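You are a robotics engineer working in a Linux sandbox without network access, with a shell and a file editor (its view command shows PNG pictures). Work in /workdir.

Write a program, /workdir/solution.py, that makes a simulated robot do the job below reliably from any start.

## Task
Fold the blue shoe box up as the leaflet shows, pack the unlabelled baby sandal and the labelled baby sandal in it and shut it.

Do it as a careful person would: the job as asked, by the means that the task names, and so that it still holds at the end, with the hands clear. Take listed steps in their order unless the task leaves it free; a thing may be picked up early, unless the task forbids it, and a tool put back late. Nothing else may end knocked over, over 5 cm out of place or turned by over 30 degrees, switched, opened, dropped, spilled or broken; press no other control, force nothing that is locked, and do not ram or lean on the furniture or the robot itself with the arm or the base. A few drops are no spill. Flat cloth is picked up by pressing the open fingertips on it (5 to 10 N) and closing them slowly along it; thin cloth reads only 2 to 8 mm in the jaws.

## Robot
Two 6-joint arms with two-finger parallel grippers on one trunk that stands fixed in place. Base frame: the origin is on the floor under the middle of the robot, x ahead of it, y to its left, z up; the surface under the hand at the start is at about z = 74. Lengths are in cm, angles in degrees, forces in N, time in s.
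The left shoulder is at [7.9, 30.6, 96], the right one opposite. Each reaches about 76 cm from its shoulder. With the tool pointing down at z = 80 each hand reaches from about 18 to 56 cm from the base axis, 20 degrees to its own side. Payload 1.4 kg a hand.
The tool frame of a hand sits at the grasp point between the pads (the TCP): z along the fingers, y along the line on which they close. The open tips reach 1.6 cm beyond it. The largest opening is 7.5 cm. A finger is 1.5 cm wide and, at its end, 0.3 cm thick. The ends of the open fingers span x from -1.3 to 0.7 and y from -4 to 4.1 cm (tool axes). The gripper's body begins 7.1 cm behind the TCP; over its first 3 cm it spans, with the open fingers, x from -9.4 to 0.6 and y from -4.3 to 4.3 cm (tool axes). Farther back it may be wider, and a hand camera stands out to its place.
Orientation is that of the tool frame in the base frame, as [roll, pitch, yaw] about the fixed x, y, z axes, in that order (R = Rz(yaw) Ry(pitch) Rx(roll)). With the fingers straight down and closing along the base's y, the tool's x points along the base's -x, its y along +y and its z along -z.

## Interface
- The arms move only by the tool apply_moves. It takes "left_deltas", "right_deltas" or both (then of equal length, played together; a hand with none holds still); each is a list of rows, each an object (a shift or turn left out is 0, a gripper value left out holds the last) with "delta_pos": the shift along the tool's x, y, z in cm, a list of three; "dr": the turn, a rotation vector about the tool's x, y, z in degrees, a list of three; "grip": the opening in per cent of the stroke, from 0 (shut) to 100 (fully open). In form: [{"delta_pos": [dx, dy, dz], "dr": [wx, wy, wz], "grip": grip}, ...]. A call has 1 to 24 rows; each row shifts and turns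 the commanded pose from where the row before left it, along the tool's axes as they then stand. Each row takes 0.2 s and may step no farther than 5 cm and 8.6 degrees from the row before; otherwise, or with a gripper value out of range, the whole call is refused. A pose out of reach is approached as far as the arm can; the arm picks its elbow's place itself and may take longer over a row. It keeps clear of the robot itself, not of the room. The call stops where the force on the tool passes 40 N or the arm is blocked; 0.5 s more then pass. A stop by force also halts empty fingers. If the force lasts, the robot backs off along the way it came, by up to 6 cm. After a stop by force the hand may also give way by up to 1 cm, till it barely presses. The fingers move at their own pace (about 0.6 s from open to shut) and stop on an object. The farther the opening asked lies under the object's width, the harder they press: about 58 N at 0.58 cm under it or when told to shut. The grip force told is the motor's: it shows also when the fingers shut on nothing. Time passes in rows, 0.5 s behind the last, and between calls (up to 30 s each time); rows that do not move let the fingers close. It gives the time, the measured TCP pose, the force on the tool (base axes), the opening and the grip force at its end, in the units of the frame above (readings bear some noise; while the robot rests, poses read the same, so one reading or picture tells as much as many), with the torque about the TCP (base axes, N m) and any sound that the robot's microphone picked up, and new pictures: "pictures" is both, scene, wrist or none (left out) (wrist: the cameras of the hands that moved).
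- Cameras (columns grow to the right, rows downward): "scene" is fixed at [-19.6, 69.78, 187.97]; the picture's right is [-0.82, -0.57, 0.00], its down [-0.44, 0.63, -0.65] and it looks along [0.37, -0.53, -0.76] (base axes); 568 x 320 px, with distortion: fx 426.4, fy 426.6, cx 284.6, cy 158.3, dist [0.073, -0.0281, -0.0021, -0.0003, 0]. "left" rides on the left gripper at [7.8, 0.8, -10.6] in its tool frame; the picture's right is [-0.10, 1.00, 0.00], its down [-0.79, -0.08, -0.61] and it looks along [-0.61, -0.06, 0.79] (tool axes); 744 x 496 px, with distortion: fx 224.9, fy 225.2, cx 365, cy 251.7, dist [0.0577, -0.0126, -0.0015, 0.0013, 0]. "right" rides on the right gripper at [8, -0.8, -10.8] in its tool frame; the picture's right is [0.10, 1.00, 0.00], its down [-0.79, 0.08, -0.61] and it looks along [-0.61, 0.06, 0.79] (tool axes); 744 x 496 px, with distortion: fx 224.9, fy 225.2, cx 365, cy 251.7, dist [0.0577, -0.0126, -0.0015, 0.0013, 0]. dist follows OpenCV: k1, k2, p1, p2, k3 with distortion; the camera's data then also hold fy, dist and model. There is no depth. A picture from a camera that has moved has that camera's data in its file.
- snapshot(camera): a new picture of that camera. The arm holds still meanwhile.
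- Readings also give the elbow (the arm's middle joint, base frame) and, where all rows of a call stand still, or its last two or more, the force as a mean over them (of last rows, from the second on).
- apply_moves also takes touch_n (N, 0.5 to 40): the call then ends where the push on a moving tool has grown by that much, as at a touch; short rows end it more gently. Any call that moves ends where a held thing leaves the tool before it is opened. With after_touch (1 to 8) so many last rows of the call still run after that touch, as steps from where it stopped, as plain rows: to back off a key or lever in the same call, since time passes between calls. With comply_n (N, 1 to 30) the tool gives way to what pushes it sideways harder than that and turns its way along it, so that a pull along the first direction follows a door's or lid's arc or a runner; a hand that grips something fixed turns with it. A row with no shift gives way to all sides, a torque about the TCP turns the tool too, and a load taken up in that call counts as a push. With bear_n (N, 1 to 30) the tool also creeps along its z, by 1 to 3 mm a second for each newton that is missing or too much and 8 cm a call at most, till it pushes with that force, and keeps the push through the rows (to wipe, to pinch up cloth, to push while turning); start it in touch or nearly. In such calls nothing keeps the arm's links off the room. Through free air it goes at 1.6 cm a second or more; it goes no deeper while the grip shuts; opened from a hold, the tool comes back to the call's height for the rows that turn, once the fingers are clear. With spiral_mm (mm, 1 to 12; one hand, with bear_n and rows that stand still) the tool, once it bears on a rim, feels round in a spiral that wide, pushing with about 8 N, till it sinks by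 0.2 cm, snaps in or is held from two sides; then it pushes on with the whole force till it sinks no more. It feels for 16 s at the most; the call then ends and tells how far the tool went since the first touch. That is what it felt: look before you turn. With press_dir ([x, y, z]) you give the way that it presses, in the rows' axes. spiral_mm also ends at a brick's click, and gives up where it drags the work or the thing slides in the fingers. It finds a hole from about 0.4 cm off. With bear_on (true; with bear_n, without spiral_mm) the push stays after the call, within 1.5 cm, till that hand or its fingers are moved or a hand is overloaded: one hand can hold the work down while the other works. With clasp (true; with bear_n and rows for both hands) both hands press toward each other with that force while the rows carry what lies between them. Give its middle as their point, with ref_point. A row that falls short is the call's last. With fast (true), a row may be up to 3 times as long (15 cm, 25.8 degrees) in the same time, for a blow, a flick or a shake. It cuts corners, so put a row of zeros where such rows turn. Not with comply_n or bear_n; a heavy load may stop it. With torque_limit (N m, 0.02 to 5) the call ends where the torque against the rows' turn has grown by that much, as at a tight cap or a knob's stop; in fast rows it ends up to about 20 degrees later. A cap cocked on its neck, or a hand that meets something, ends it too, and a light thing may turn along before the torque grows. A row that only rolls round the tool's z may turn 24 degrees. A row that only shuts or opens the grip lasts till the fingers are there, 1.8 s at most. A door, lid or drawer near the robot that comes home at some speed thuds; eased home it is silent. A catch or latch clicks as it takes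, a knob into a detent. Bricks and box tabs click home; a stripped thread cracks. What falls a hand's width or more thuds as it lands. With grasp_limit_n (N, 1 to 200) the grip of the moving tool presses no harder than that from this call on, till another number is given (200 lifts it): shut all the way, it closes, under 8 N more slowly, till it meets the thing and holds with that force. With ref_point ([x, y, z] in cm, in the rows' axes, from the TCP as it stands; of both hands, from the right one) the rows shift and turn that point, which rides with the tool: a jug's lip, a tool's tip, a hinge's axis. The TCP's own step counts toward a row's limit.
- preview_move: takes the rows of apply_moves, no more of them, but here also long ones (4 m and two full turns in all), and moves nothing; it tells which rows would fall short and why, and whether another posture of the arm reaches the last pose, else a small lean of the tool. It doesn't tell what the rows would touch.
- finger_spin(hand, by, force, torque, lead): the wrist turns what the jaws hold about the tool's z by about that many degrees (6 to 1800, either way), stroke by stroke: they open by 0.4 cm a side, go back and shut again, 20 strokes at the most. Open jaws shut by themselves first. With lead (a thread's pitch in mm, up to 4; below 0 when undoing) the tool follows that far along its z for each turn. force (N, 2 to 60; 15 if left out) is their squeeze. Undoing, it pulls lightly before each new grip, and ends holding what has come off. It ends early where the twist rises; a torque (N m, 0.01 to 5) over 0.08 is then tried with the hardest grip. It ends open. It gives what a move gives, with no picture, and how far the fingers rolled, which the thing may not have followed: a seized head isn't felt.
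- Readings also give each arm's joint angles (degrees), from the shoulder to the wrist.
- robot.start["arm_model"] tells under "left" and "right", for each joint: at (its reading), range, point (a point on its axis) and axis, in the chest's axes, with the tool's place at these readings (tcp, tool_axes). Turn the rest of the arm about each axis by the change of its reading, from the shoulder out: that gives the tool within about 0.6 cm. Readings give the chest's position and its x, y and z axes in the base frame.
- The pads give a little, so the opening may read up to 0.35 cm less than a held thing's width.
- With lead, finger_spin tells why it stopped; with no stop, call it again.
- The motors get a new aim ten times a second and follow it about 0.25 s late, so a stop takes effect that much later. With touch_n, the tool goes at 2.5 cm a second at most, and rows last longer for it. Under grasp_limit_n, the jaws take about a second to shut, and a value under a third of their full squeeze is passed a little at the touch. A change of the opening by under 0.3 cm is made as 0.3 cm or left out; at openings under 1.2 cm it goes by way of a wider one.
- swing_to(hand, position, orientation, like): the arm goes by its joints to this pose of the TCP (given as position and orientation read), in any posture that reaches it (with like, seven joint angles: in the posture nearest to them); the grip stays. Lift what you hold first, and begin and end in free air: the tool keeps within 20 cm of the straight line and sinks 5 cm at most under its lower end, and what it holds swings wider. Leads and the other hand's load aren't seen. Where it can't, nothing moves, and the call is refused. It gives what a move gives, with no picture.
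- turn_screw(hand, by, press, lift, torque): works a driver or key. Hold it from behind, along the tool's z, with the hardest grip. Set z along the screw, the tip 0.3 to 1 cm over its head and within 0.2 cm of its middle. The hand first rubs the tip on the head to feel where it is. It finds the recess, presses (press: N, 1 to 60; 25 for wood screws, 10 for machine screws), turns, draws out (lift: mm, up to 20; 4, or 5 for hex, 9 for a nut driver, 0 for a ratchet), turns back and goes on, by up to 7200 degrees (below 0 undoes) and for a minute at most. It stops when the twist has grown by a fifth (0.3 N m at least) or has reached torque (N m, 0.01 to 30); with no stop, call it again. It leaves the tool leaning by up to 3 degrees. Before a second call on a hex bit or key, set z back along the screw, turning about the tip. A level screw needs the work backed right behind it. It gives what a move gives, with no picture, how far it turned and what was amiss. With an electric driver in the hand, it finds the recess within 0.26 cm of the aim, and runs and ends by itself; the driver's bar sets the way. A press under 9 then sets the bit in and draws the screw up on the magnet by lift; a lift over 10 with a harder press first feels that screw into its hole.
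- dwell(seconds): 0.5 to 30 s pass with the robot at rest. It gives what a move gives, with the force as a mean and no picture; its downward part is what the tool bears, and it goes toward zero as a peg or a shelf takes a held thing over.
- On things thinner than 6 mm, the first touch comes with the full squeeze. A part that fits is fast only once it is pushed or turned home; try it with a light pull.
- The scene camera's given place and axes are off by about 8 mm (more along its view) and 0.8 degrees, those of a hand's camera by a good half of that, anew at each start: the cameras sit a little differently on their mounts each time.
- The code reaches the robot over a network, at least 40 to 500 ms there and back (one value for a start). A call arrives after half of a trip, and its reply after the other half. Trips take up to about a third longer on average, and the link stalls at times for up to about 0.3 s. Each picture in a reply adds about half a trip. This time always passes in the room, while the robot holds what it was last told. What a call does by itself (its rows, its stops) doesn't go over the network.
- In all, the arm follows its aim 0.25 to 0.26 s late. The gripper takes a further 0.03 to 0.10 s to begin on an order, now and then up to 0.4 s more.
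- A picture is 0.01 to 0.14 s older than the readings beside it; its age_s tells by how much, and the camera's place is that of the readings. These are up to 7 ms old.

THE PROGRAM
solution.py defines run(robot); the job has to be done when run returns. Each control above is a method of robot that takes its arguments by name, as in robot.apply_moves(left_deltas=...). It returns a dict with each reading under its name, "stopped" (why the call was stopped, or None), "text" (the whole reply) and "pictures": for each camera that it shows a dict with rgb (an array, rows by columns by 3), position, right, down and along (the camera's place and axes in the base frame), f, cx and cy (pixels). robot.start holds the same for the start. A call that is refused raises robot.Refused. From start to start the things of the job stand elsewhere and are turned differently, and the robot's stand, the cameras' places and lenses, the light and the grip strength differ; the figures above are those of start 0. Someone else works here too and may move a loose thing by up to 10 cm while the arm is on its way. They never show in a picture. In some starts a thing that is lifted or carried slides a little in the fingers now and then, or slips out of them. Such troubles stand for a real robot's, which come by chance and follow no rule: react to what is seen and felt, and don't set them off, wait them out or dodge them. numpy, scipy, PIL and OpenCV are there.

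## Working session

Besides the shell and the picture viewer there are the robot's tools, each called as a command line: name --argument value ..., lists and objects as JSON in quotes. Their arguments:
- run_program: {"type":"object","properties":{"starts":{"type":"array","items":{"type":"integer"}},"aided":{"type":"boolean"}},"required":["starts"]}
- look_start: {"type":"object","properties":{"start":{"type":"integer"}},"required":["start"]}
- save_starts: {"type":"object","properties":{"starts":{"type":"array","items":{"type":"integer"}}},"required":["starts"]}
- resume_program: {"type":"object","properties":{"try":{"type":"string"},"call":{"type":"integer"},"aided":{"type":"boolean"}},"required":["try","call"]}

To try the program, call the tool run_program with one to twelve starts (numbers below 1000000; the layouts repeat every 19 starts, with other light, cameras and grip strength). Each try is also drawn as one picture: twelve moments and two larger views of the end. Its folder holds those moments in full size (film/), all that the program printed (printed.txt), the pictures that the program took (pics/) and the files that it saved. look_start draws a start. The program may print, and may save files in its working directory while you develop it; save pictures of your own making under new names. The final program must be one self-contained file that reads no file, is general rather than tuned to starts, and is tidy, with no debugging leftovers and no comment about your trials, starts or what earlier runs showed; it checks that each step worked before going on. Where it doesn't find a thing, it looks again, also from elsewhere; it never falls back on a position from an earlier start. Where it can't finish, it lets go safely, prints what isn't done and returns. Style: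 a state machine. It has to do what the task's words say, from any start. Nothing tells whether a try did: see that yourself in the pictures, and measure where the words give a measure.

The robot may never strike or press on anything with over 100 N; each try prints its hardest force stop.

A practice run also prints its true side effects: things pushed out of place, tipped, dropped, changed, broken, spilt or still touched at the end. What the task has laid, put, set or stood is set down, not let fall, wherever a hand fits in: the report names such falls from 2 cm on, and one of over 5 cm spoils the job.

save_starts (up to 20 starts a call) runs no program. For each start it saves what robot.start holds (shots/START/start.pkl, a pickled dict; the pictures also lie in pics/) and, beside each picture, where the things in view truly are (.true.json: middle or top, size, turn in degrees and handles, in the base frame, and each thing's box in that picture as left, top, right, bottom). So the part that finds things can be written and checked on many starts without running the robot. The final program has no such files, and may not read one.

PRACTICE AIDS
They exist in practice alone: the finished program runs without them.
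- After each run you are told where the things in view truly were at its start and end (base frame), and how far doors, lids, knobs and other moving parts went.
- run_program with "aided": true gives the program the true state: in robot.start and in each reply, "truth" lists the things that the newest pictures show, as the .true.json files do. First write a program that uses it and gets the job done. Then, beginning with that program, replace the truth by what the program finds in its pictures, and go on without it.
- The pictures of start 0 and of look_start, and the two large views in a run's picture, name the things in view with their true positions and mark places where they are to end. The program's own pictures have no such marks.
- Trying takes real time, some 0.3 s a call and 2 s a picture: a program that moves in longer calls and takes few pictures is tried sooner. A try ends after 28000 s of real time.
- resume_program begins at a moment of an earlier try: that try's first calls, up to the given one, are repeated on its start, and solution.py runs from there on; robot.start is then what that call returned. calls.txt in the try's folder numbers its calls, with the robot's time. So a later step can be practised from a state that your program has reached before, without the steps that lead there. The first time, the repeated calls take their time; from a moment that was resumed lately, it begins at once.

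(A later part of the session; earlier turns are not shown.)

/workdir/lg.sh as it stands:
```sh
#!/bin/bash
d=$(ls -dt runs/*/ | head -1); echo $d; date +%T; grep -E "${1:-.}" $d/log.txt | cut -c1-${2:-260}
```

```bash
cd /workdir && ./lg.sh '##|!!|CHECK' 220 | head -40; cat s/z_dev.py
```

```text
runs/049_start15/
04:24:18
## z3.0 f1 g2.0 t0 {} 477.4 tip (-1.2 -8.3 2.7) lag (0.3 0.2 0.2) w 1.88 (38.0 -12.6 -2.0 0.0) IW=96 NFE=90 WT=70 FW=89 FFE=90 NS=88 NBE=86 FBE=88 FS=88
## z3.5 f0 g2.0 t-8 {} 479.0 tip (-1.7 -8.2 3.2) lag (-1.1 0.1 0.4) w 1.9 (38.0 -12.6 -2.0 0.0) IW=97 NFE=90 WT=68 FW=89 FFE=90 NS=88 NBE=86 FBE=88 FS=88
## z3.5 f0 g2.0 t-15 {} 480.7 tip (-2.5 -8.1 3.3) lag (-2.3 0.1 0.2) w 1.9 (38.0 -12.6 -2.0 0.0) IW=99 NFE=90 WT=67 FW=89 FFE=90 NS=88 NBE=86 FBE=88 FS=88
## z3.5 f0 g1.3 t-20 {} 482.8 tip (-3.5 -8.3 3.3) lag (-1.8 0.3 0.2) w 1.28 (38.0 -12.6 -2.0 0.0) IW=107 NFE=90 WT=67 FW=90 FFE=90 NS=88 NBE=86 FBE=88 FS=88
## z2.7 f0 g1.3 t-20 {} 484.3 tip (-4.1 -8.3 2.7) lag (-1.3 0.3 -0.0) w 1.28 (38.0 -12.6 -2.0 0.0) IW=109 NFE=90 WT=65 FW=90 FFE=90 NS=88 NBE=86 FBE=88 FS=88
## z2.0 f2 g1.3 t-20 {} 485.9 tip (-4.3 -8.3 2.3) lag (-0.7 0.3 -0.8) w 1.26 (38.0 -12.6 -2.0 0.0) IW=108 NFE=90 WT=67 FW=90 FFE=90 NS=88 NBE=86 FBE=88 FS=88
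## z1.7 f8 g1.3 t-20 {} 487.5 tip (-4.0 -8.3 2.0) lag (0.2 0.3 -2.2) w 1.26 (38.0 -12.6 -2.0 0.0) IW=104 NFE=90 WT=72 FW=90 FFE=90 NS=88 NBE=86 FBE=88 FS=88
## z1.7 f15 g1.3 t-20 {} 489.1 tip (-3.9 -8.3 1.9) lag (1.4 0.3 -3.7) w 1.26 (38.0 -12.6 -2.0 0.0) IW=104 NFE=90 WT=71 FW=90 FFE=90 NS=88 NBE=86 FBE=88 FS=89
## z1.7 f22 g1.3 t-20 {} 490.6 tip (-3.8 -8.3 1.7) lag (2.7 0.4 -5.0) w 1.26 (38.0 -12.6 -2.0 0.0) IW=104 NFE=90 WT=71 FW=90 FFE=90 NS=88 NBE=86 FBE=88 FS=89
## z1.7 f28 g1.3 t-20 {} 492.2 tip (-3.6 -8.4 1.5) lag (3.7 0.5 -6.0) w 1.28 (38.0 -12.6 -2.0 0.0) IW=104 NFE=90 WT=71 FW=90 FFE=90 NS=89 NBE=86 FBE=88 FS=89
## z1.7 f28 g0.0 t-20 {'grasp_limit_n': 10} 493.8 tip (-3.6 -8.4 1.5) lag (3.7 0.5 -6.0) w 1.24 (38.0 -12.6 -2.0 0.0) IW=104 NFE=90 WT=71 FW=90 FFE=90 NS=88 NBE=86 FBE=88 FS=89
## z1.7 f28 g0.0 t-20 {'grasp_limit_n': 40} 495.4 tip (-3.6 -8.7 1.5) lag (3.7 0.8 -6.0) w 0.78 (38.0 -12.6 -2.0 0.0) IW=107 NFE=90 WT=74 FW=90 FFE=90 NS=89 NBE=86 FBE=88 FS=89
## z1.7 f10 g0.0 t-20 {} 497.1 tip (-3.7 -8.7 1.7) lag (0.2 0.7 -2.3) w 0.78 (38.1 -12.6 -2.0 0.0) IW=107 NFE=90 WT=74 FW=90 FFE=90 NS=89 NBE=86 FBE=88 FS=89
## z3.0 f0 g4.0 t-20 {} 498.7 tip (-5.4 -8.1 2.9) lag (0.1 0.1 0.1) w 3.98 (38.1 -12.6 -2.0 0.0) IW=104 NFE=90 WT=75 FW=90 FFE=90 NS=89 NBE=86 FBE=88 FS=89
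## z9.0 f0 g4.0 t-10 {} 500.5 tip (-5.2 -7.9 8.9) lag (-0.2 -0.1 0.2) w 3.98 (38.1 -12.6 -2.0 0.0) IW=104 NFE=90 WT=75 FW=90 FFE=90 NS=89 NBE=86 FBE=88 FS=89
## end 500.5 (38.1 -12.6 -2.0 0.0) IW=104 NFE=90 WT=75 FW=90 FFE=90 NS=89 NBE=86 FBE=88 FS=89

# ---------------------------------------------------------------- development only
import pickle, base64, sys, traceback
np.set_printoptions(precision=1, suppress=True, linewidth=170)
_LOG = open('log.txt', 'w')
def log(*a):
    _LOG.write(' '.join(str(x) for x in a) + '\n'); _LOG.flush()
def fmt(v): return '(' + ' '.join('%.1f' % x for x in v) + ')'
def short(k): return ''.join(w[0] for w in k.split()).upper() if k not in ('far wing', 'flap') else {'far wing': 'FWi', 'flap': 'FL'}[k]
def fang(A): return ' '.join('%s=%.0f' % (short(k), v) for k, v in A.items() if abs(v) > 1.9)
class Spy:
    def __init__(s, robot):
        s.r = robot; s.start = robot.start; s.Refused = robot.Refused; s.things = {}; s.n = 0; s.pics = 0; s.absorb(robot.start)
    def absorb(s, r):
        s.last = r
        for t in r.get('truth', []): s.things[t['name']] = t
        if r.get('stopped') or any('reach' in k for k in r): log('!! STOP', r['time'], r['stopped'], [str(r[k])[-120:] for k in r if 'reach' in k]); s.stops = getattr(s, '__dict__').get('stops', 0) + 1
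        if s.__dict__.get('stops', 0) > 3: raise RuntimeError('too many stops')
        for k in r:
            if 'sound' in k or 'heard' in k: log('!! SOUND', r['time'], k, r[k])
        for l in r.get('text', '').split('\n'):
            if 'click' in l or 'thud' in l: log('!! TEXT', r['time'], l[:200])
        return r
    def __getattr__(s, name):
        def call(**k):
            s.n += 1
            return s.absorb(getattr(s.r, name)(**k))
        return call
class Dev(Job):
    use_truth = True
    def true_angles(s):
        A = {}
        for n, t in s.arms.robot.things.items():
            if 'now' in t and 'shoe box' in n:
                n = n.replace('blue shoe box ', '').replace('lid ', '')
                a, b = ('far', 'near') if s.arms.mirrored else ('near', 'far')
                A[n.replace('left', a).replace('right', b)] = t['now']
        return A
    def true_box(s):
        b = s.arms.robot.things.get('blue shoe box')
        if b is None: return None
        x, y, z = b['centre']
        return vec(x, -y, wrap(180 - b['yaw']), b['tilt']) if s.arms.mirrored else vec(x, y, b['yaw'], b['tilt'])
    def note(s, tag, hand=None, point=TIP):
        a = s.arms; t = s.true_box(); o = ['##', tag, a.reply['time']]
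        if hand:
            p, R = a.true_pose(hand, a.sent[hand])
            o += ['tip', fmt(s.box.local(a.at(hand, point))), 'lag', fmt(s.box.axes.T @ (p + R @ point - a.at(hand, point))), 'w', a.width[hand]]
        log(*o, '' if t is None else fmt(t), fang(s.true_angles()))
    def view(s, hand):
        rgb, camera = Job.view(s, hand)
        if not DRY:
            s.k = getattr(s, 'k', 0) + 1
            pickle.dump(dict(hand=hand, rgb=rgb, cam=camera.__dict__, box=s.box and dict(s.box.__dict__), true=s.true_box(), angles=s.true_angles(), things=s.arms.robot.things,
                             pose={h: (s.arms.at(h, 0 * TIP), s.arms.axes(h), s.arms.width[h]) for h in SIDE}, hinges=getattr(s, 'asked', ()), time=s.arms.reply['time']), open('view%03d.pkl' % s.k, 'wb'))
        return rgb, camera
    def look(s, hand, hinges=()):
        s.asked = hinges
        if DRY:
            for n in hinges: s.box.angles[n] = DRY(s, n)
            return True
        if s.use_truth:
            s.arms.picture('scene') if s.scene else None
            s.box.angles.update({k: v if abs(v) > 1 else 0 for k, v in s.true_angles().items()})
        fit = Job.look(s, hand, hinges); t = s.true_box(); T = s.true_angles()
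        log('look', s.k, hand[0], s.arms.reply['time'], fit and (int(fit.count), round(float(fit.error), 2)), 'off', fit and fmt(fit.change[2:5]), 'box', fmt([*s.box.origin[:2], s.box.yaw]), '' if t is None else 'err ' + fmt(np.r_[s.box.origin[:2], s.box.yaw] - t[:3]),
            fang({k: v for k, v in s.box.angles.items() if k in hinges}), '| dA', fang({k: s.box.angles[k] - T[k] for k in T}))
        if s.use_truth: s.box.angles.update({k: v if abs(v) > 1 else 0 for k, v in T.items()})
        return fit
    scene = False
    def save(s, name):
        if DRY: return
        c = dict(s.calibration.__dict__, brightest=None, views=None, mounts={h: m.__dict__ for h, m in s.calibration.mounts.items()})
        rest = {k: v for k, v in s.__dict__.items() if k not in ('arms', 'calibration', 'box')}
        pickle.dump(dict(arms={k: v for k, v in s.arms.__dict__.items() if k in ('mirrored', 'offset', 'shift', 'sent')}, cal=c, box=s.box.__dict__, rest=rest, things=s.arms.robot.things, time=s.arms.reply['time']), open(name + '.ck', 'wb'))
        log('CHECKPOINT', name, s.arms.reply['time'])
    def load(s, d):
        s.arms.__dict__.update(d['arms']); s.arms.take(s.arms.robot.start); s.__dict__.update(d['rest'])
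        s.arms.robot.things = {**d['things'], **s.arms.robot.things}
        s.calibration = Calibration.__new__(Calibration); s.calibration.__dict__.update(d['cal'])
        s.calibration.mounts = {h: Camera(**m) for h, m in d['cal']['mounts'].items()}
        s.box = Box(0, 0, 0, 74); s.box.__dict__.update(d['box'])
    def truth_start(s):
        s.calibration = Calibration(s.arms); s.calibration.places.append(s.true_box()[:3])
        for h in SIDE: s.arms.swing(h, HOME[h], DOWN)
        if DRY: s.box = Box(*s.true_box()[:3], 74); return
        s.survey(); log('calib', len(s.calibration.views), s.calibration.errors, s.calibration.table, s.calibration.places)
DRY = None
def run(robot):
    j = Dev(Spy(robot)); globals()['JOB'] = j
    if STATE: j.load(pickle.loads(base64.b64decode(STATE)))
    try: main(j)
    except Exception:
        log('!! EXC', traceback.format_exc()[-600:])
        if DRY: raise
```

```bash
cd /workdir && cat s/a_math.py s/b_arms.py s/c_model.py
```

```text
"""Folds the blue shoe box up, packs the two baby sandals in it and shuts it.

Lengths are in cm, angles in degrees, forces in N. The box frame lies in the middle of
the base, with y toward the lid and x toward the side that is farther from the robot.
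"""
from typing import NamedTuple

import cv2
import numpy as np
from scipy.optimize import least_squares
from scipy.spatial.transform import Rotation


class Trouble(Exception):
    """A step did not work."""


# ---------------------------------------------------------------- vectors and turns

def vec(*parts):
    return np.array(parts, float)


def unit(v):
    return np.asarray(v, float) / np.linalg.norm(v)


def cos_sin(angle):
    return np.cos(np.radians(angle)), np.sin(np.radians(angle))


def rot_x(angle):
    c, s = cos_sin(angle)
    return np.array([[1, 0, 0], [0, c, -s], [0, s, c]])


def rot_y(angle):
    c, s = cos_sin(angle)
    return np.array([[c, 0, s], [0, 1, 0], [-s, 0, c]])


def rot_z(angle):
    c, s = cos_sin(angle)
    return np.array([[c, -s, 0], [s, c, 0], [0, 0, 1]])


def from_rotvec(turn):
    return cv2.Rodrigues(np.radians(turn))[0]


def to_rotvec(R):
    return np.degrees(Rotation.from_matrix(R).as_rotvec())


def bearing(v):
    return np.degrees(np.arctan2(v[1], v[0]))


def wrap(angle, period=360):
    return (angle + period / 2) % period - period / 2


def sweep(first, last, step):
    """Evenly spaced values from first to last, at most one step apart."""
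    return np.linspace(first, last, int(abs(last - first) / step) + 2)


UP = vec(0, 0, 1)
DOWN = np.diag([-1.0, 1.0, -1.0])


def facing(heading, tilt=0, lean=0):
    """Tool pointing down with its body toward the heading and its camera opposite.

    A tilt takes the fingertips toward the heading, a lean to the left of it.
    """
    return rot_z(heading) @ rot_y(-tilt) @ rot_x(lean) @ DOWN


# ---------------------------------------------------------------- arm kinematics

SIDE = {'left': 1, 'right': -1}
OTHER = {'left': 'right', 'right': 'left'}
UPPER_ARM, FOREARM, WRIST_LINK = 26.4, vec(24.5, 0, 6), 7.4
FOREARM_RISE = np.degrees(np.arctan2(FOREARM[2], FOREARM[0]))
WRIST_TO_TCP = vec(4.4, 0, 16.63)
JOINT_MIN = vec(-148, -88, FOREARM_RISE + 12, -88, -88, -118)
JOINT_MAX = vec(148, 118, 175, 88, 88, 118)
JOINT_STIFFNESS = vec(80, 80, 80, 10, 10, 10)  # N m per radian
TIP = vec(0, 0, 1.6)


def shoulder(hand):
    return vec(6, 30 * SIDE[hand], 96)


def forward(hand, q):
    """TCP position and tool axes at the joint angles q."""
    R = rot_z(q[0])
    p = shoulder(hand) + 2 * R[:, 0]
    R = R @ rot_y(q[1])
    p = p + UPPER_ARM * R[:, 2]
    R = R @ rot_y(q[2] - 90)
    p = p + R @ FOREARM
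    R = R @ rot_y(q[3] - 90)
    p = p - WRIST_LINK * R[:, 2]
    R = R @ rot_x(q[4]) @ rot_z(q[5]) @ DOWN
    return p + R @ WRIST_TO_TCP, R


def inverse(hand, p, R):
    """Joint angles for a TCP pose; a pose out of reach gives a straight elbow."""
    wrist = p - R @ WRIST_TO_TCP - shoulder(hand)
    swing = bearing(wrist)
    M = rot_z(-swing) @ R @ DOWN
    pitch = bearing((M[2, 2], M[0, 2]))
    c, s = cos_sin(pitch)
    out, up = np.hypot(*wrist[:2]) - 2 + WRIST_LINK * s, wrist[2] + WRIST_LINK * c
    fore = np.linalg.norm(FOREARM)
    cosine = (out ** 2 + up ** 2 - UPPER_ARM ** 2 - fore ** 2) / (2 * UPPER_ARM * fore)
    bend = np.degrees(np.arccos(np.clip(cosine, -1, 1)))
    c, s = cos_sin(bend)
    lift = bearing((up, out)) - bearing((UPPER_ARM + fore * c, fore * s))
    elbow = bend + FOREARM_RISE
    return vec(swing, lift, elbow, pitch + 180 - lift - elbow,
               np.degrees(np.arcsin(np.clip(-M[1, 2], -1, 1))), bearing((M[1, 1], M[1, 0])))


def joint_margin(q):
    return min((q - JOINT_MIN).min(), (JOINT_MAX - q).min())


def joint_give(hand, q, point, force):
    """How far the soft joints yield when this tool point exerts the force."""
    def place(angles):
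        p, R = forward(hand, angles)
        return (p + R @ point) / 100
    jacobian = np.array([place(q + 1e-3 * e) - place(q) for e in np.eye(6)]) / np.radians(1e-3)
    return np.degrees(jacobian @ force / JOINT_STIFFNESS)


def within_reach(hand, p, R, point=TIP, margin=8):
    """The tool axes, tilted away from the shoulder as far as the arm needs to get there."""
    axis = unit(np.cross(p - shoulder(hand), UP))
    for tilt in range(0, 50, 2):
        tilted = from_rotvec(axis * tilt) @ R
        if inverse(hand, p - tilted @ point, tilted)[2] > JOINT_MIN[2] + margin:
            break
    return tilted


def outward(hand, p):
    """The heading that needs no roll of the wrist at p."""
    return bearing(p - shoulder(hand))


# ---------------------------------------------------------------- moving the arms

FLIP = np.diag([1.0, -1.0, 1.0])


def read_pose(reply, hand):
    turn = Rotation.from_euler('xyz', reply[hand + '_orientation'], degrees=True)
    return vec(*reply[hand + '_position']), turn.as_matrix()


def euler(R):
    return Rotation.from_matrix(R).as_euler('xyz', degrees=True).tolist()


def blend(a, b, part):
    """The pose that lies this part of the way from a to b."""
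    return a[0] + (b[0] - a[0]) * part, a[1] @ from_rotvec(to_rotvec(a[1].T @ b[1]) * part)


def rows_between(a, b, step=4.8, turn=8.4):
    return int(max(np.linalg.norm(b[0] - a[0]) / step,
                   np.linalg.norm(to_rotvec(a[1].T @ b[1])) / turn)) + 1


class Arms:
    """Moves the hands in true poses, which differ from the readings by joint offsets.

    With `mirrored` set, left and right change places in all that goes in or out.
    """

    def __init__(self, robot):
        self.robot, self.mirrored = robot, False
        self.offset = {hand: np.zeros(6) for hand in SIDE}
        self.shift = {hand: np.zeros(3) for hand in SIDE}
        self.take(robot.start)
        self.sent = dict(self.read)

    def real(self, hand):
        return OTHER[hand] if self.mirrored else hand

    def reflect(self, pose):
        return (FLIP @ pose[0], FLIP @ pose[1] @ FLIP) if self.mirrored else pose

    def take(self, reply):
        self.reply = reply
        self.read = {h: self.reflect(read_pose(reply, self.real(h))) for h in SIDE}
        self.width = {h: reply[self.real(h) + '_width'] for h in SIDE}

    def joints(self, hand):
        return inverse(hand, *self.read[hand])

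    def true_pose(self, hand, pose):
        p, R = forward(hand, inverse(hand, *pose) + self.offset[hand])
        return p + self.shift[hand], R

    def at(self, hand, point=TIP):
        p, R = self.true_pose(hand, self.read[hand])
        return p + R @ point

    def axes(self, hand):
        return self.true_pose(hand, self.read[hand])[1]

    def order(self, hand, point, p, R, force=None):
        """The pose to ask for so that the tool point rests at p and exerts the force."""
        q = inverse(hand, p - R @ point - self.shift[hand], R)
        if force is not None:
            q = q + joint_give(hand, q, point, force)
        q = q - self.offset[hand]
        if joint_margin(q) < 0:
            raise Trouble('the %s hand cannot reach %s' % (self.real(hand), p.round()))
        return forward(hand, q)

    def swing(self, hand, p, R):
        pose = self.order(hand, TIP, p, R)
        p, R = self.reflect(pose)
        self.take(self.robot.swing_to(hand=self.real(hand), position=p.tolist(),
                                      orientation=euler(R)))
        self.sent[hand] = pose

    def play(self, paths, grip=None, rest=0, **options):
        """Sends the hands through equally long lists of poses.

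        grip is an opening in cm, or a list with one for each pose.
        """
        poses = {hand: [self.sent[hand]] for hand in paths}
        openings, grips = {}, iter([] if grip is None else np.ravel(grip))
        for goals in zip(*paths.values()):
            legs = {hand: (poses[hand][-1], goal) for hand, goal in zip(paths, goals)}
            count = max(rows_between(*leg) for leg in legs.values())
            openings[min(map(len, poses.values())) - 1] = next(grips, None)
            for hand, leg in legs.items():
                poses[hand] += [blend(*leg, (i + 1) / count) for i in range(count)]
        rows = {}
        for hand, chain in poses.items():
            chain = [self.reflect(pose) for pose in chain + chain[-1:] * rest]
            steps = [{'delta_pos': (a[1].T @ (b[0] - a[0])).tolist(),
                      'dr': to_rotvec(a[1].T @ b[1]).tolist()} for a, b in zip(chain, chain[1:])]
            for i, opening in openings.items():
                if opening is not None:
                    steps[i]['grip'] = min(opening / 7.5, 1) * 100
            rows[self.real(hand) + '_deltas'] = steps
        for i in range(0, len(steps), 24):
            self.take(self.robot.apply_moves(**{k: v[i:i + 24] for k, v in rows.items()},
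                                             **options))
            if self.reply['stopped'] or any('reach' in key for key in self.reply):
                self.sent.update({hand: self.read[hand] for hand in paths})
                return False
        self.sent.update({hand: chain[-1] for hand, chain in poses.items()})
        return True

    def follow(self, hand, stops, point=TIP, **options):
        """Takes a tool point through stops of (place, axes) or (place, axes, force)."""
        return self.play({hand: [self.order(hand, point, *stop) for stop in stops]}, **options)

    def line(self, hand, p, R, point=TIP, force=None, step=3.0, **options):
        start, goal = self.sent[hand], self.order(hand, point, p, R, force)
        count = rows_between(start, goal, step, 7)
        return self.play({hand: [blend(start, goal, (i + 1) / count) for i in range(count)]},
                         **options)

    def travel(self, hand, p, R, point=TIP, height=0, **options):
        """Goes to p by the joints, with the fingertips at least this high on the way."""
        start, goal = self.sent[hand], self.order(hand, point, p, R)
        marks = [inverse(hand, *start)]
        for pose in (start, goal):
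            tip = pose[0] + pose[1] @ TIP
            if tip[2] < height:
                tip[2] = height
                lifted = within_reach(hand, tip, pose[1], margin=2)
                marks.append(inverse(hand, tip - lifted @ TIP, lifted))
        marks.append(inverse(hand, *goal))
        path = []
        for a, b in zip(marks, marks[1:]):
            count = max(rows_between(forward(hand, a), forward(hand, b), 4.3, 7.5),
                        int(abs(b - a).max() / 8) + 1)
            path += [forward(hand, a + (b - a) * (i + 1) / count) for i in range(count)]
        return self.play({hand: path}, **options)

    def jaws(self, hand, opening, **options):
        return self.play({hand: [self.sent[hand]]}, grip=opening, rest=2, **options)

    def wait(self, seconds):
        self.take(self.robot.dwell(seconds=seconds))

    def picture(self, name):
        """A new picture of a hand's camera or of the scene, with its camera."""
        real = self.real(name) if name in SIDE else name
        shot = self.robot.snapshot(camera=real)['pictures'][real]
        return self.seen(shot)

    def seen(self, shot):
        camera = Camera.of(shot)
        if self.mirrored:
            return np.ascontiguousarray(shot['rgb'][:, ::-1]), camera.mirrored()
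        return shot['rgb'], camera


# ---------------------------------------------------------------- cameras

class Camera:
    def __init__(self, p, R, lens, size):
        self.p, self.R, self.lens, self.size = p, R, lens, size

    @classmethod
    def of(cls, shot):
        lens = vec(shot['f'], shot['fy'], shot['cx'], shot['cy'], *shot['dist'])
        R = np.column_stack([shot['right'], shot['down'], shot['along']])
        return cls(vec(*shot['position']), R, lens, shot['rgb'].shape[1::-1])

    def mirrored(self):
        lens = self.lens.copy()
        lens[2], lens[7] = self.size[0] - 1 - lens[2], -lens[7]
        return Camera(FLIP @ self.p, FLIP @ self.R * vec(-1, 1, 1), lens, self.size)

    def moved(self, change):
        return Camera(self.p + change[:3], from_rotvec(change[3:6]) @ self.R, self.lens, self.size)

    def on(self, p, R):
        """This camera, carried by a frame with the pose p, R."""
        return Camera(p + R @ self.p, R @ self.R, self.lens, self.size)

    def within(self, p, R):
        """This camera, expressed in a frame with the pose p, R."""
        return self.on(-R.T @ p, R.T)

    def project(self, points):
        fx, fy, cx, cy, k1, k2, p1, p2, k3 = self.lens
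        local = (points - self.p) @ self.R
        x, y = np.moveaxis(local[..., :2] / np.maximum(local[..., 2:], 1e-3), -1, 0)
        r2 = np.minimum(x * x + y * y, 4.5)
        gain = 1 + r2 * (k1 + r2 * (k2 + r2 * k3))
        return np.stack([(x * gain + 2 * p1 * x * y + p2 * (r2 + 2 * x * x)) * fx + cx,
                         (y * gain + 2 * p2 * x * y + p1 * (r2 + 2 * y * y)) * fy + cy], -1)

    def rays(self, pixels):
        fx, fy, cx, cy = self.lens[:4]
        matrix = np.array([[fx, 0, cx], [0, fy, cy], [0, 0, 1]])
        flat = cv2.undistortPointsIter(np.asarray(pixels, float).reshape(-1, 1, 2), matrix,
                                       self.lens[4:], None, None, (3, 30, 1e-7)).reshape(-1, 2)
        return np.column_stack([flat, np.ones(len(flat))]) @ self.R.T


# ---------------------------------------------------------------- the box

CARD = 0.17


def both_halves(*corners):
    return list(corners) + [(-x, y) for x, y in corners[::-1]]


def make_panels():
    """Name: (parent, outward direction, corners) on the flat blank; the hinge is at corner 0."""
    panels = {
        'base': (None, None, both_halves((8.62, -9.05), (8.62, 9.06))),
        'front wall': ('base', (0, -1), both_halves((8.6, -9.05), (8.6, -15.7))),
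        'wall top': ('front wall', (0, -1), both_halves((8.35, -15.7), (8.35, -16.3))),
        'inner wall': ('wall top', (0, -1), both_halves((8.35, -16.3), (8.0, -22.8))),
        'back wall': ('base', (0, 1), both_halves((8.6, 9.06), (8.6, 15.72))),
        'lid': ('back wall', (0, 1), both_halves((8.23, 15.72), (8.23, 32.98))),
        'flap': ('lid', (0, 1), both_halves((7.9, 32.98), (6.7, 38.9)))}
    side = [(8.62, -8.73), (15.3, -8.73), (15.3, 8.73), (8.62, 8.73)]
    ear = [(8.9, 8.76), (15.2, 8.76), (15.2, 12.95), (14.35, 14.76), (8.9, 14.76)]
    wing = [(8.23, 16.15), (9.4, 16.45), (10.6, 17.3), (11.8, 18.6), (13.0, 20.4), (14.2, 22.7),
            (14.2, 30.2), (8.23, 32.6)]
    for name, sx in (('near', -1), ('far', 1)):
        panels[name + ' side'] = ('base', (sx, 0), [(sx * x, y) for x, y in side])
        panels[name + ' wing'] = ('lid', (sx, 0), [(sx * x, y) for x, y in wing])
        for end, sy in (('front', -1), ('back', 1)):
            panels['%s %s ear' % (name, end)] = (name + ' side', (0, sy),
                                                 [(sx * x, sy * y) for x, y in ear])
    return panels


class Panel:
    def __init__(self, parent, out, corners):
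        self.parent = parent
        self.corners = np.column_stack([corners, np.zeros(len(corners))])
        self.hinge = self.corners[0]
        self.out = vec(*out, 0) if parent else None
        self.axis = np.cross(self.out, UP) if parent else None
        sides = np.roll(self.corners, -1, 0) - self.corners
        lengths = np.linalg.norm(sides, axis=1)
        normals = np.cross(sides / lengths[:, None], UP)
        self.normals = normals * np.sign(normals[0] @ (self.hinge - self.corners.mean(0)))
        self.limits = (self.normals * self.corners).sum(1)
        marks = [(corner + side * part, normal)
                 for corner, side, normal, length in zip(self.corners, sides, self.normals, lengths)
                 if length > 1.1 for part in sweep(0.4, length - 0.4, 0.6) / length]
        self.rim, self.rim_normals = map(np.array, zip(*marks))

    def distances(self, frame, origin, rays):
        """How many ray lengths from the origin each ray meets this panel, if at all."""
        p, R = frame
        origin, rays = R.T @ (origin - p), rays @ R
        far = -origin[2] / (rays[:, 2] + 1e-12)
        inside = ((origin + rays * far[:, None]) @ self.normals.T <= self.limits).all(1)
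        return np.where(inside & (far > 0), far, np.inf)


PANELS = {name: Panel(*spec) for name, spec in make_panels().items()}
HINGES = list(PANELS)[1:]


def panel_frames(angles):
    """The pose of each panel in the box frame."""
    frames = {'base': (UP * CARD / 2, np.eye(3))}
    for name in HINGES:
        panel = PANELS[name]
        p, R = frames[panel.parent]
        turn = from_rotvec(panel.axis * angles[name])
        frames[name] = p + R @ (panel.hinge - turn @ panel.hinge), R @ turn
    return frames


def carries(hinge, name):
    return name is not None and (name == hinge or carries(hinge, PANELS[name].parent))


class Box:
    """Where the box stands and how far each hinge is folded."""

    def __init__(self, x, y, yaw, table):
        self.origin, self.yaw = vec(x, y, table), yaw
        self.angles = dict.fromkeys(HINGES, 0.0)

    @property
    def axes(self):
        return rot_z(self.yaw)

    def at(self, *place):
        return self.origin + self.axes @ np.ravel(place)

    def local(self, p):
        return self.axes.T @ (p - self.origin)

    def on_panel(self, name, x, y, angles=None, flat='base'):
        """Where a point of the blank is, and the axes of its panel, while one panel lies flat."""
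        frames = panel_frames({**self.angles, **(angles or {})})
        (p, R), (p0, R0) = frames[name], frames[flat]
        return self.at(R0.T @ (p + R @ vec(x, y, 0) - p0) + UP * CARD / 2), self.axes @ R0.T @ R
```

```bash
cd /workdir && cat s/f_job.py
```

```text
# ---------------------------------------------------------------- the job

HOME = {hand: vec(30, 40 * side, 92) for hand, side in SIDE.items()}
WORK_PLACE = vec(39.5, -12.5, 0)
FINGER = 0.3  # thickness of a fingertip


class Hold(NamedTuple):
    """Where shut fingers press the card on the table, in the box frame."""
    hand: str
    x: float
    y: float
    heading: float
    tilt: float = 0
    lean: float = 0


class Stroke(NamedTuple):
    """A finger swings an edge up about a hinge.

    Heading across the panel, it uses its pad; heading out, the face toward the camera.
    """
    hand: str
    hinge: tuple
    edge: tuple
    heading: float
    tilt: float = 0
    lean: float = 0

    @property
    def length(self):
        return np.linalg.norm(vec(*self.edge) - self.hinge)

    @property
    def out(self):
        return vec(*(vec(*self.edge) - self.hinge), 0) / self.length

    @property
    def side(self):
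        return round(self.out @ rot_z(self.heading)[:, 1])

    def pad(self, opening=7.5):
        return TIP + vec(0.6, self.side * opening / 2, 0)

    def axes(self, back):
        """Tool axes in the box frame, with the top leaning this far back from the hinge."""
        if self.side:
            return facing(self.heading, self.tilt, self.lean - self.side * back)
        return facing(self.heading, self.tilt - back, self.lean)


class Pinch(NamedTuple):
    """Where the jaws take an upright panel from above; x and y are those on the flat blank."""
    hand: str
    panel: str
    x: float
    y: float
    heading: float
    tilt: float = 0


# For each panel: the hold and the lift that break its crease, then those that stand it up.
STANCES = {
    'near side': (Hold('left', -10.8, 1, -100, 18, 10),
                  Stroke('right', (-8.6, -4), (15.3, -4), 0, 19, 18),
                  Hold('left', 4, 4, -15, 8, -20),
                  Stroke('right', (-8.6, -4), (-15.3, -4), 90, 15)),
    'far side': (Hold('right', 10.8, -4, -60, 0, 5),
                 Pinch('left', 'near side', -12.6, 5, -90, 26),
                 Hold('left', -3, 7, 30, 0, -20),
                 Stroke('right', (8.6, -4), (15.3, -4), 90, 15))}
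EARS = (Pinch('right', 'near front ear', -12.9, -12.5, -90),
        Pinch('right', 'far front ear', 12.9, -12.5, 90),
        Pinch('right', 'far back ear', 12.9, 12.5, -90, 10),
        Pinch('right', 'near back ear', -12.9, 12.5, 90))


def landing(p, R, force):
    """Stops that come down gently on p and then press on it."""
    return ([(p + z * UP, R) for z in (6, 3.8, 2.4, 1.6, 1, 0.5, 0)]
            + [(p, R, -push * UP) for push in (2, 4, 7, 11, 16) if push < force]
            + [(p, R, -force * UP)])


class Job:
    def __init__(self, robot):
        self.arms = Arms(robot)
        self.calibration = self.box = None

    # ------------------------------------------------------------ looking

    def view(self, hand):
        rgb, _ = self.arms.picture(hand)
        return rgb, self.calibration.camera(hand, self.arms.joints(hand))

    def survey(self):
        """Calibrates both arms on the flat blank."""
        arms, calibration = self.arms, self.calibration
        x, y, yaw = calibration.places[-1]
        blank = Box(x, y, yaw, calibration.table)
        for hand in SIDE:
            for along, height, tilt, roll in ((8, 19, 5, 0), (8, 12, 20, 60), (0, 10, 10, -60),
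                                              (16, 10, 0, 10)):
                p = blank.at(0, along, height)
                away = rot_z(outward(hand, p))[:, 0]
                R = facing(outward(hand, p), tilt) @ rot_z(-roll)
                p = p + 7 * away
                while p[0] > 54 or joint_margin(inverse(hand, p - R @ TIP, R)) < 7:
                    p = p - away
                arms.travel(hand, p, R, grip=7.5, rest=2)
                calibration.add_view(hand, arms.joints(hand), arms.picture(hand)[0])
            self.go_home(hand)
        calibration.solve()
        arms.offset = {hand: calibration.errors[hand][:6] for hand in SIDE}
        self.box = Box(*calibration.places[-1], calibration.table)

    def look(self, hand, hinges=()):
        """Updates the box's place, and the angles of these hinges, from a new picture."""
        box = self.box
        rgb, camera = self.view(hand)
        before = camera.within(box.origin, box.axes)
        swing = np.r_[np.radians(np.cross(UP, before.p)), UP] * 4
        spread = np.diag(vec(1.5, 1.5, 0.3, 0.5, 0.5, 0.1) ** 2) + np.outer(swing, swing)
        fit = Fit(rgb, before, box.angles, spread, {name: 2 for name in HINGES if box.angles[name]},
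                  (20, 14, 8, 5, 3, 3))
        if fit.count < 40 or fit.error > 1.1:
            return False
        tip = self.arms.at(hand)
        local = fit.camera.p + fit.camera.R @ camera.R.T @ (tip - camera.p)
        box.yaw -= fit.change[5]
        box.origin[:2] = (tip - box.axes @ local)[:2]
        box.angles = fit.angles
        return fit

    # ------------------------------------------------------------ moving about

    def level(self, height):
        return self.box.origin[2] + height

    def go_home(self, hand):
        self.arms.travel(hand, HOME[hand], DOWN, height=88)

    def pose(self, hand, p, heading, tilt=0, lean=0):
        """Tool axes with a heading in the box frame, tilted further where the reach needs it."""
        return within_reach(hand, p, facing(self.box.yaw + heading, tilt, lean))

    def hover(self, hand, x, y, z, heading, tilt=0, lean=0, **options):
        p = self.box.at(x, y, z)
        self.arms.travel(hand, p, self.pose(hand, p, heading, tilt, lean), height=self.level(9),
                         **options)

    def hold(self, hold, force=22):
        arms, hand = self.arms, hold.hand
        self.hover(hand, hold.x, hold.y, 9, *hold[3:], grip=0, rest=2)
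        self.look(hand)
        p = self.box.at(hold.x, hold.y, CARD)
        R = self.pose(hand, p, *hold[3:])
        arms.follow(hand, landing(p, R, force), rest=2)
        self.held = hand, p, R

    def release(self):
        """Takes the free hand away, then the one that holds."""
        hand, p, R = self.held
        self.go_home(OTHER[hand])
        self.arms.follow(hand, [(p, R, -4 * UP), (p, R), (p + 2 * UP, R), (p + 5 * UP, R)])
        self.go_home(hand)

    def slide(self, goal):
        """Drags the flat blank to a place with the fingertips of both hands."""
        arms, box = self.arms, self.box
        spots = {'left': vec(-3, 22, CARD), 'right': vec(-3, -12, CARD)}
        start = np.r_[box.origin[:2], box.yaw]

        def stop(hand, part, force=None):
            x, y, yaw = start + (goal - start) * part
            p = vec(x, y, box.origin[2]) + rot_z(yaw) @ spots[hand]
            return p, within_reach(hand, p, facing(outward(hand, p) / 2, 10), margin=14), force

        for hand in SIDE:
            p, R, _ = stop(hand, 0)
            arms.travel(hand, p + 3 * UP, R, height=self.level(9), grip=0)
        ways = {hand: stop(hand, 1)[0] - stop(hand, 0)[0] for hand in SIDE}
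        pulls = {hand: 3 * way / max(np.linalg.norm(way), 1) for hand, way in ways.items()}
        parts = sweep(0, 1, 1.2 / max(*map(np.linalg.norm, ways.values()), 1))
        plan = [(0, 0, 0), (0, 3, 0), (0, 5, 0), (0, 5, 0)] + [(part, 5, 1) for part in parts]
        arms.play({hand: [arms.order(hand, TIP, *stop(hand, part, pull * pulls[hand] - press * UP))
                          for part, press, pull in plan] for hand in SIDE}, rest=2)
        for hand in SIDE:
            self.note('slid', hand)
        lifts = {hand: (arms.at(hand), arms.axes(hand)) for hand in SIDE}
        arms.play({hand: [arms.order(hand, TIP, p, R, -3 * UP)]
                   + [arms.order(hand, TIP, p + z * UP, R) for z in (0, 1.5, 4, 8, 11)]
                   for hand, (p, R) in lifts.items()}, rest=2)
        near, far = lifts['right'][0], lifts['left'][0]
        box.yaw = bearing(far - near) - 90
        box.origin[:2] = (near - box.axes @ spots['right'])[:2]

    def place_blank(self):
        for _ in range(6):
            self.look('right')
            miss = np.r_[self.box.origin[:2], self.box.yaw] - WORK_PLACE
            if np.all(abs(miss) < (0.7, 1.2, 2)):
                return
            self.slide(WORK_PLACE)
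        raise Trouble('the blank does not slide to where it can be folded')

    # ------------------------------------------------------------ folding

    def arc(self, stroke):
        """The point on the hinge, the way from it at any angle, and the tool axes at any lean."""
        box, out = self.box, self.box.axes @ stroke.out
        return (box.at(*stroke.hinge, CARD), lambda angle: vec(*cos_sin(angle)) @ [out, UP],
                lambda back: box.axes @ stroke.axes(back))

    def look_at(self, stroke, hinges):
        hinge, way, leaning = self.arc(stroke)
        above = hinge + way(0) * (stroke.length - 2) + 11 * UP
        self.arms.travel(stroke.hand, above, within_reach(stroke.hand, above, leaning(0)),
                         height=self.level(9), grip=7.5 * abs(stroke.side), rest=2)
        self.look(stroke.hand, hinges)

    def touch_down(self, stroke, R):
        """Sets the finger on the table beside the edge; gives its depth and the force to bear."""
        arms, hand, pad = self.arms, stroke.hand, stroke.pad()
        hinge, way, _ = self.arc(stroke)
        start = hinge + way(0) * (stroke.length + 1)
        arms.travel(hand, start + 6 * UP, R, pad, grip=7.5 * abs(stroke.side))
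        arms.follow(hand, landing(start, R, 6), pad, rest=2)
        sunk = (start - arms.at(hand, pad))[2]
        return UP * min(sunk, 0.9), UP * (-3.5 if sunk < 0.9 else 0)

    def pry(self, stroke, push, top=37):
        """Carries an edge up on a finger by friction and back; tells whether it stayed on."""
        arms, hand, pad, length = self.arms, stroke.hand, stroke.pad(), stroke.length
        hinge, way, leaning = self.arc(stroke)
        depth, bear = self.touch_down(stroke, leaning(0))

        def stop(angle, force, gap=0, bear=0):
            return (hinge - depth + way(angle) * (length + gap), leaning(-angle / 5),
                    bear - way(angle) * force)

        arms.follow(hand, [stop(0, force, gap, bear) for gap, force in
                           ((1, 0), (0.4, 1.5), (0, 3), (0, 4.5), (0, 4.5), (0, push))], pad, rest=1)
        self.note('pushed %.2f' % depth[2], hand, pad)
        for angles in ((0, 1, 2, 4, 6, 9), sweep(12, top, 3)):
            arms.follow(hand, [stop(a, push) for a in angles], pad)
            self.note('pried', hand, pad)
            carried = np.linalg.norm(arms.at(hand, pad) + depth - hinge) > length - 2.5
            if not carried:
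                arms.follow(hand, [stop(angles[-1], 0)], pad)
                break
        else:
            arms.wait(2)
            arms.follow(hand, [stop(a, push * (0.5 + a / top / 2)) for a in sweep(top - 3, 4, 4)]
                        + [stop(3, 1.5), stop(3, 0, 1.5)], pad)
        arms.line(hand, arms.at(hand) + 8 * UP, leaning(0))
        return carried

    def grasp(self, pinch, angles, flat='base'):
        """Place and axes of the tool on the pinched panel at these hinge angles."""
        box, name = self.box, pinch.panel
        upright = {name: 0, PANELS[name].parent: 90} if 'ear' in name.split() else {name: 90}
        held = box.on_panel(name, 0, 0, upright)[1].T @ box.axes @ facing(*pinch[4:])
        p, R = box.on_panel(name, pinch.x, pinch.y, angles, flat)
        return p, R @ held

    def swing_by(self, pinch, states, flat='base', back=0):
        """Pinches a panel, takes the hinges through the states and back to one of them."""
        arms, hand = self.arms, pinch.hand
        poses = [self.grasp(pinch, state, flat) for state in states]
        R = poses[0][1]
        above = poses[0][0] + 8 * UP
        arms.travel(hand, above, within_reach(hand, above, R), height=self.level(10), grip=5, rest=2)
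        self.look(hand, [pinch.panel])
        poses = [self.grasp(pinch, state, flat) for state in states]
        p = self.grasp(pinch, {})[0]
        arms.follow(hand, [(p + z * UP, within_reach(hand, p + z * UP, R, margin=3))
                           for z in (6, 4, 2, 0)], rest=1)
        arms.follow(hand, poses[:1], grip=0, rest=3)
        self.note('pinched', hand)
        arms.follow(hand, poses)
        arms.wait(10)
        self.note('swung', hand)
        arms.follow(hand, poses[back:][::-1])
        p, R = poses[back]
        arms.follow(hand, [(p + z * UP, within_reach(hand, p + z * UP, R, margin=3))
                           for z in (0, 0, 0, 2, 4, 7)], grip=4)

    def break_crease(self, name, hold, lift):
        """Holds a panel down and lifts the rest of the blank, so that the panel stays ajar."""
        for attempt in range(6):
            self.hold(hold)
            if isinstance(lift, Pinch):
                self.swing_by(lift, [{name: a, lift.panel: 85 - a * 0.66} for a in sweep(0, 44, 4)],
                              flat=name)
                carried = True
            else:
                self.look_at(lift, [])
                carried = self.pry(lift, 6.5 + attempt % 2)
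            self.release()
            self.note('broken')
            if carried:
                return
        raise Trouble('the %s cannot be lifted off the table' % name)

    def crease(self, stroke, first):
        """Gets behind a panel that is ajar and folds it far over, so that it stays upright."""
        arms, hand, length, pad = self.arms, stroke.hand, stroke.length, stroke.pad(3)
        hinge, way, leaning = self.arc(stroke)
        R, middle = leaning(5), max(first - 15, 60)

        def behind(angle):
            return hinge + way(angle) * (length - 2.2)

        if first < 60:
            depth, _ = self.touch_down(stroke, R)

            def under(angle):
                return hinge - depth + way(angle) * length - UP * min(2.2, angle / 22 + 0.6)

            arms.follow(hand, [(under(9) + way(0) * 1.2, R), (under(first) + way(0) * 0.5, R)]
                        + [(under(a), R, -way(0) * np.interp(a, (9, 18, 40, 70), (3, 6.5, 6.5, 3.5)))
                           for a in sweep(first, middle - 5, 5)], stroke.pad())
        else:
            arms.travel(hand, behind(middle) + way(0) * 3, R, pad, height=self.level(10), grip=3)
        self.note('half', hand, stroke.pad())
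        arms.follow(hand, [(behind(a), R, way(a + 90) * 3.5) for a in sweep(middle, 140, 9)]
                    + [(behind(143), R, -way(0) * push * 0.4 - UP * push) for push in (6, 9, 12.5)],
                    pad, grip=3)
        self.note('pressed', hand, pad)
        arms.wait(10)
        self.note('creased', hand, pad)
        arms.follow(hand, [(behind(140), R, -UP * 5)]
                    + [(behind(a), R) for a in (135, 120, 105, 90, 72)]
                    + [(behind(72) + UP * z, R) for z in (2, 5)], pad)

    def stand_up(self, name, hold, stroke):
        """Folds a panel that is ajar till it stays upright."""
        self.hold(hold)
        self.look_at(stroke, [name])
        for _ in range(4):
            self.crease(stroke, max(self.box.angles[name], 9))
            self.look_at(stroke, [name])
            if self.box.angles[name] > 81:
                self.release()
                return
        raise Trouble('the %s does not stay up' % name)

    def fold_panel(self, name):
        self.break_crease(name, *STANCES[name][:2])
        self.save('ajar_' + name.replace(' ', '_'))
        self.stand_up(name, *STANCES[name][2:])
        self.save('up_' + name.replace(' ', '_'))

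    def turn_ear(self, pinch):
        """Turns an ear far in about its upright hinge, so that it stays in."""
        name, side = pinch.panel, PANELS[pinch.panel].parent
        for _ in range(4):
            turns = sweep(max(self.box.angles[name], 15), 147, 6)
            self.swing_by(pinch, [{name: a, side: np.interp(a, (15, 50), (88 + pinch.tilt, 88))}
                                  for a in turns], back=abs(turns - 90).argmin())
            self.look(pinch.hand, [name])
            if self.box.angles[name] > 65:
                return
        raise Trouble('the %s does not stay in' % name)

    def fold_ears(self):
        self.hold(Hold('left', 0, 35, 10), 12)
        for pinch in EARS:
            self.turn_ear(pinch)
        self.release()

    def roll_front(self, hand):
        """Folds the inner wall over the ears, one finger inside and one outside the front wall."""
        arms, box = self.arms, self.box

        def stop(y, finger, front, over, lean, ahead, up):
            state = {'front wall': front, 'wall top': over * 0.7, 'inner wall': over * 0.3}
            p, R = box.on_panel('inner wall', -1, y, state)
            axes = box.axes @ facing(0, 0, lean)
            return p - R[:, 2] * 0.15 - axes @ finger, axes, box.axes @ vec(0, ahead, up)

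        wedge = vec(0, 0.7, -1.3)
        R = box.axes @ facing(0, 0, 38)
        p = box.at(-1, -23.6, 0.1)
        arms.travel(hand, p + 6 * UP, R, height=self.level(9), grip=0)
        arms.follow(hand, [(p + z * UP, R) for z in (4, 2.4, 1.4, 0.7, 0.3, 0, 0)]
                    + [stop(-22.8, wedge, *row) for row in (
                        (0, 12, 38, 1.5, 0), (3, 19, 38, 2, 1), (7, 26, 38, 2.2, 1.5),
                        (12, 32, 38, 2.4, 1.6), (18, 35, 36, 2.4, 1.2), (26, 35, 33, 2.2, 0.7),
                        (35, 35, 30, 2.2, 0.3))], rest=1)
        self.note('lifted', hand)
        for opening, *row in ((2, 48, 35, 24, 2, 0), (4, 60, 35, 20, 2, -0.3), (6, 72, 35, 16, 2, -0.5),
                              (7.5, 82, 35, 14, 2.2, -0.8), (7.5, 87, 43, 14, 3, -2),
                              (7.5, 87, 55, 14, 2.5, -3.5), (7.5, 87, 68, 14, 2, -4), (7.5, 87, 80, 14, 1.8, -4.2),
                              (7.5, 87, 92, 14, 1.5, -4.5), (6.8, 87, 104, 13, 1.5, -4.5),
                              (5.8, 87, 116, 10, 1.5, -4.5), (5, 88, 128, 6, 1.5, -4),
                              (4.2, 88, 140, 2, 1.5, -3.5), (3.2, 89, 152, 0, 1.5, -3)):
            arms.follow(hand, [stop(-20.7, vec(0, opening / 2, 0), *row)], grip=opening, rest=1)
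            self.note('roll %d %d' % tuple(row[:2]), hand, TIP + vec(0, opening / 2, 0))
```

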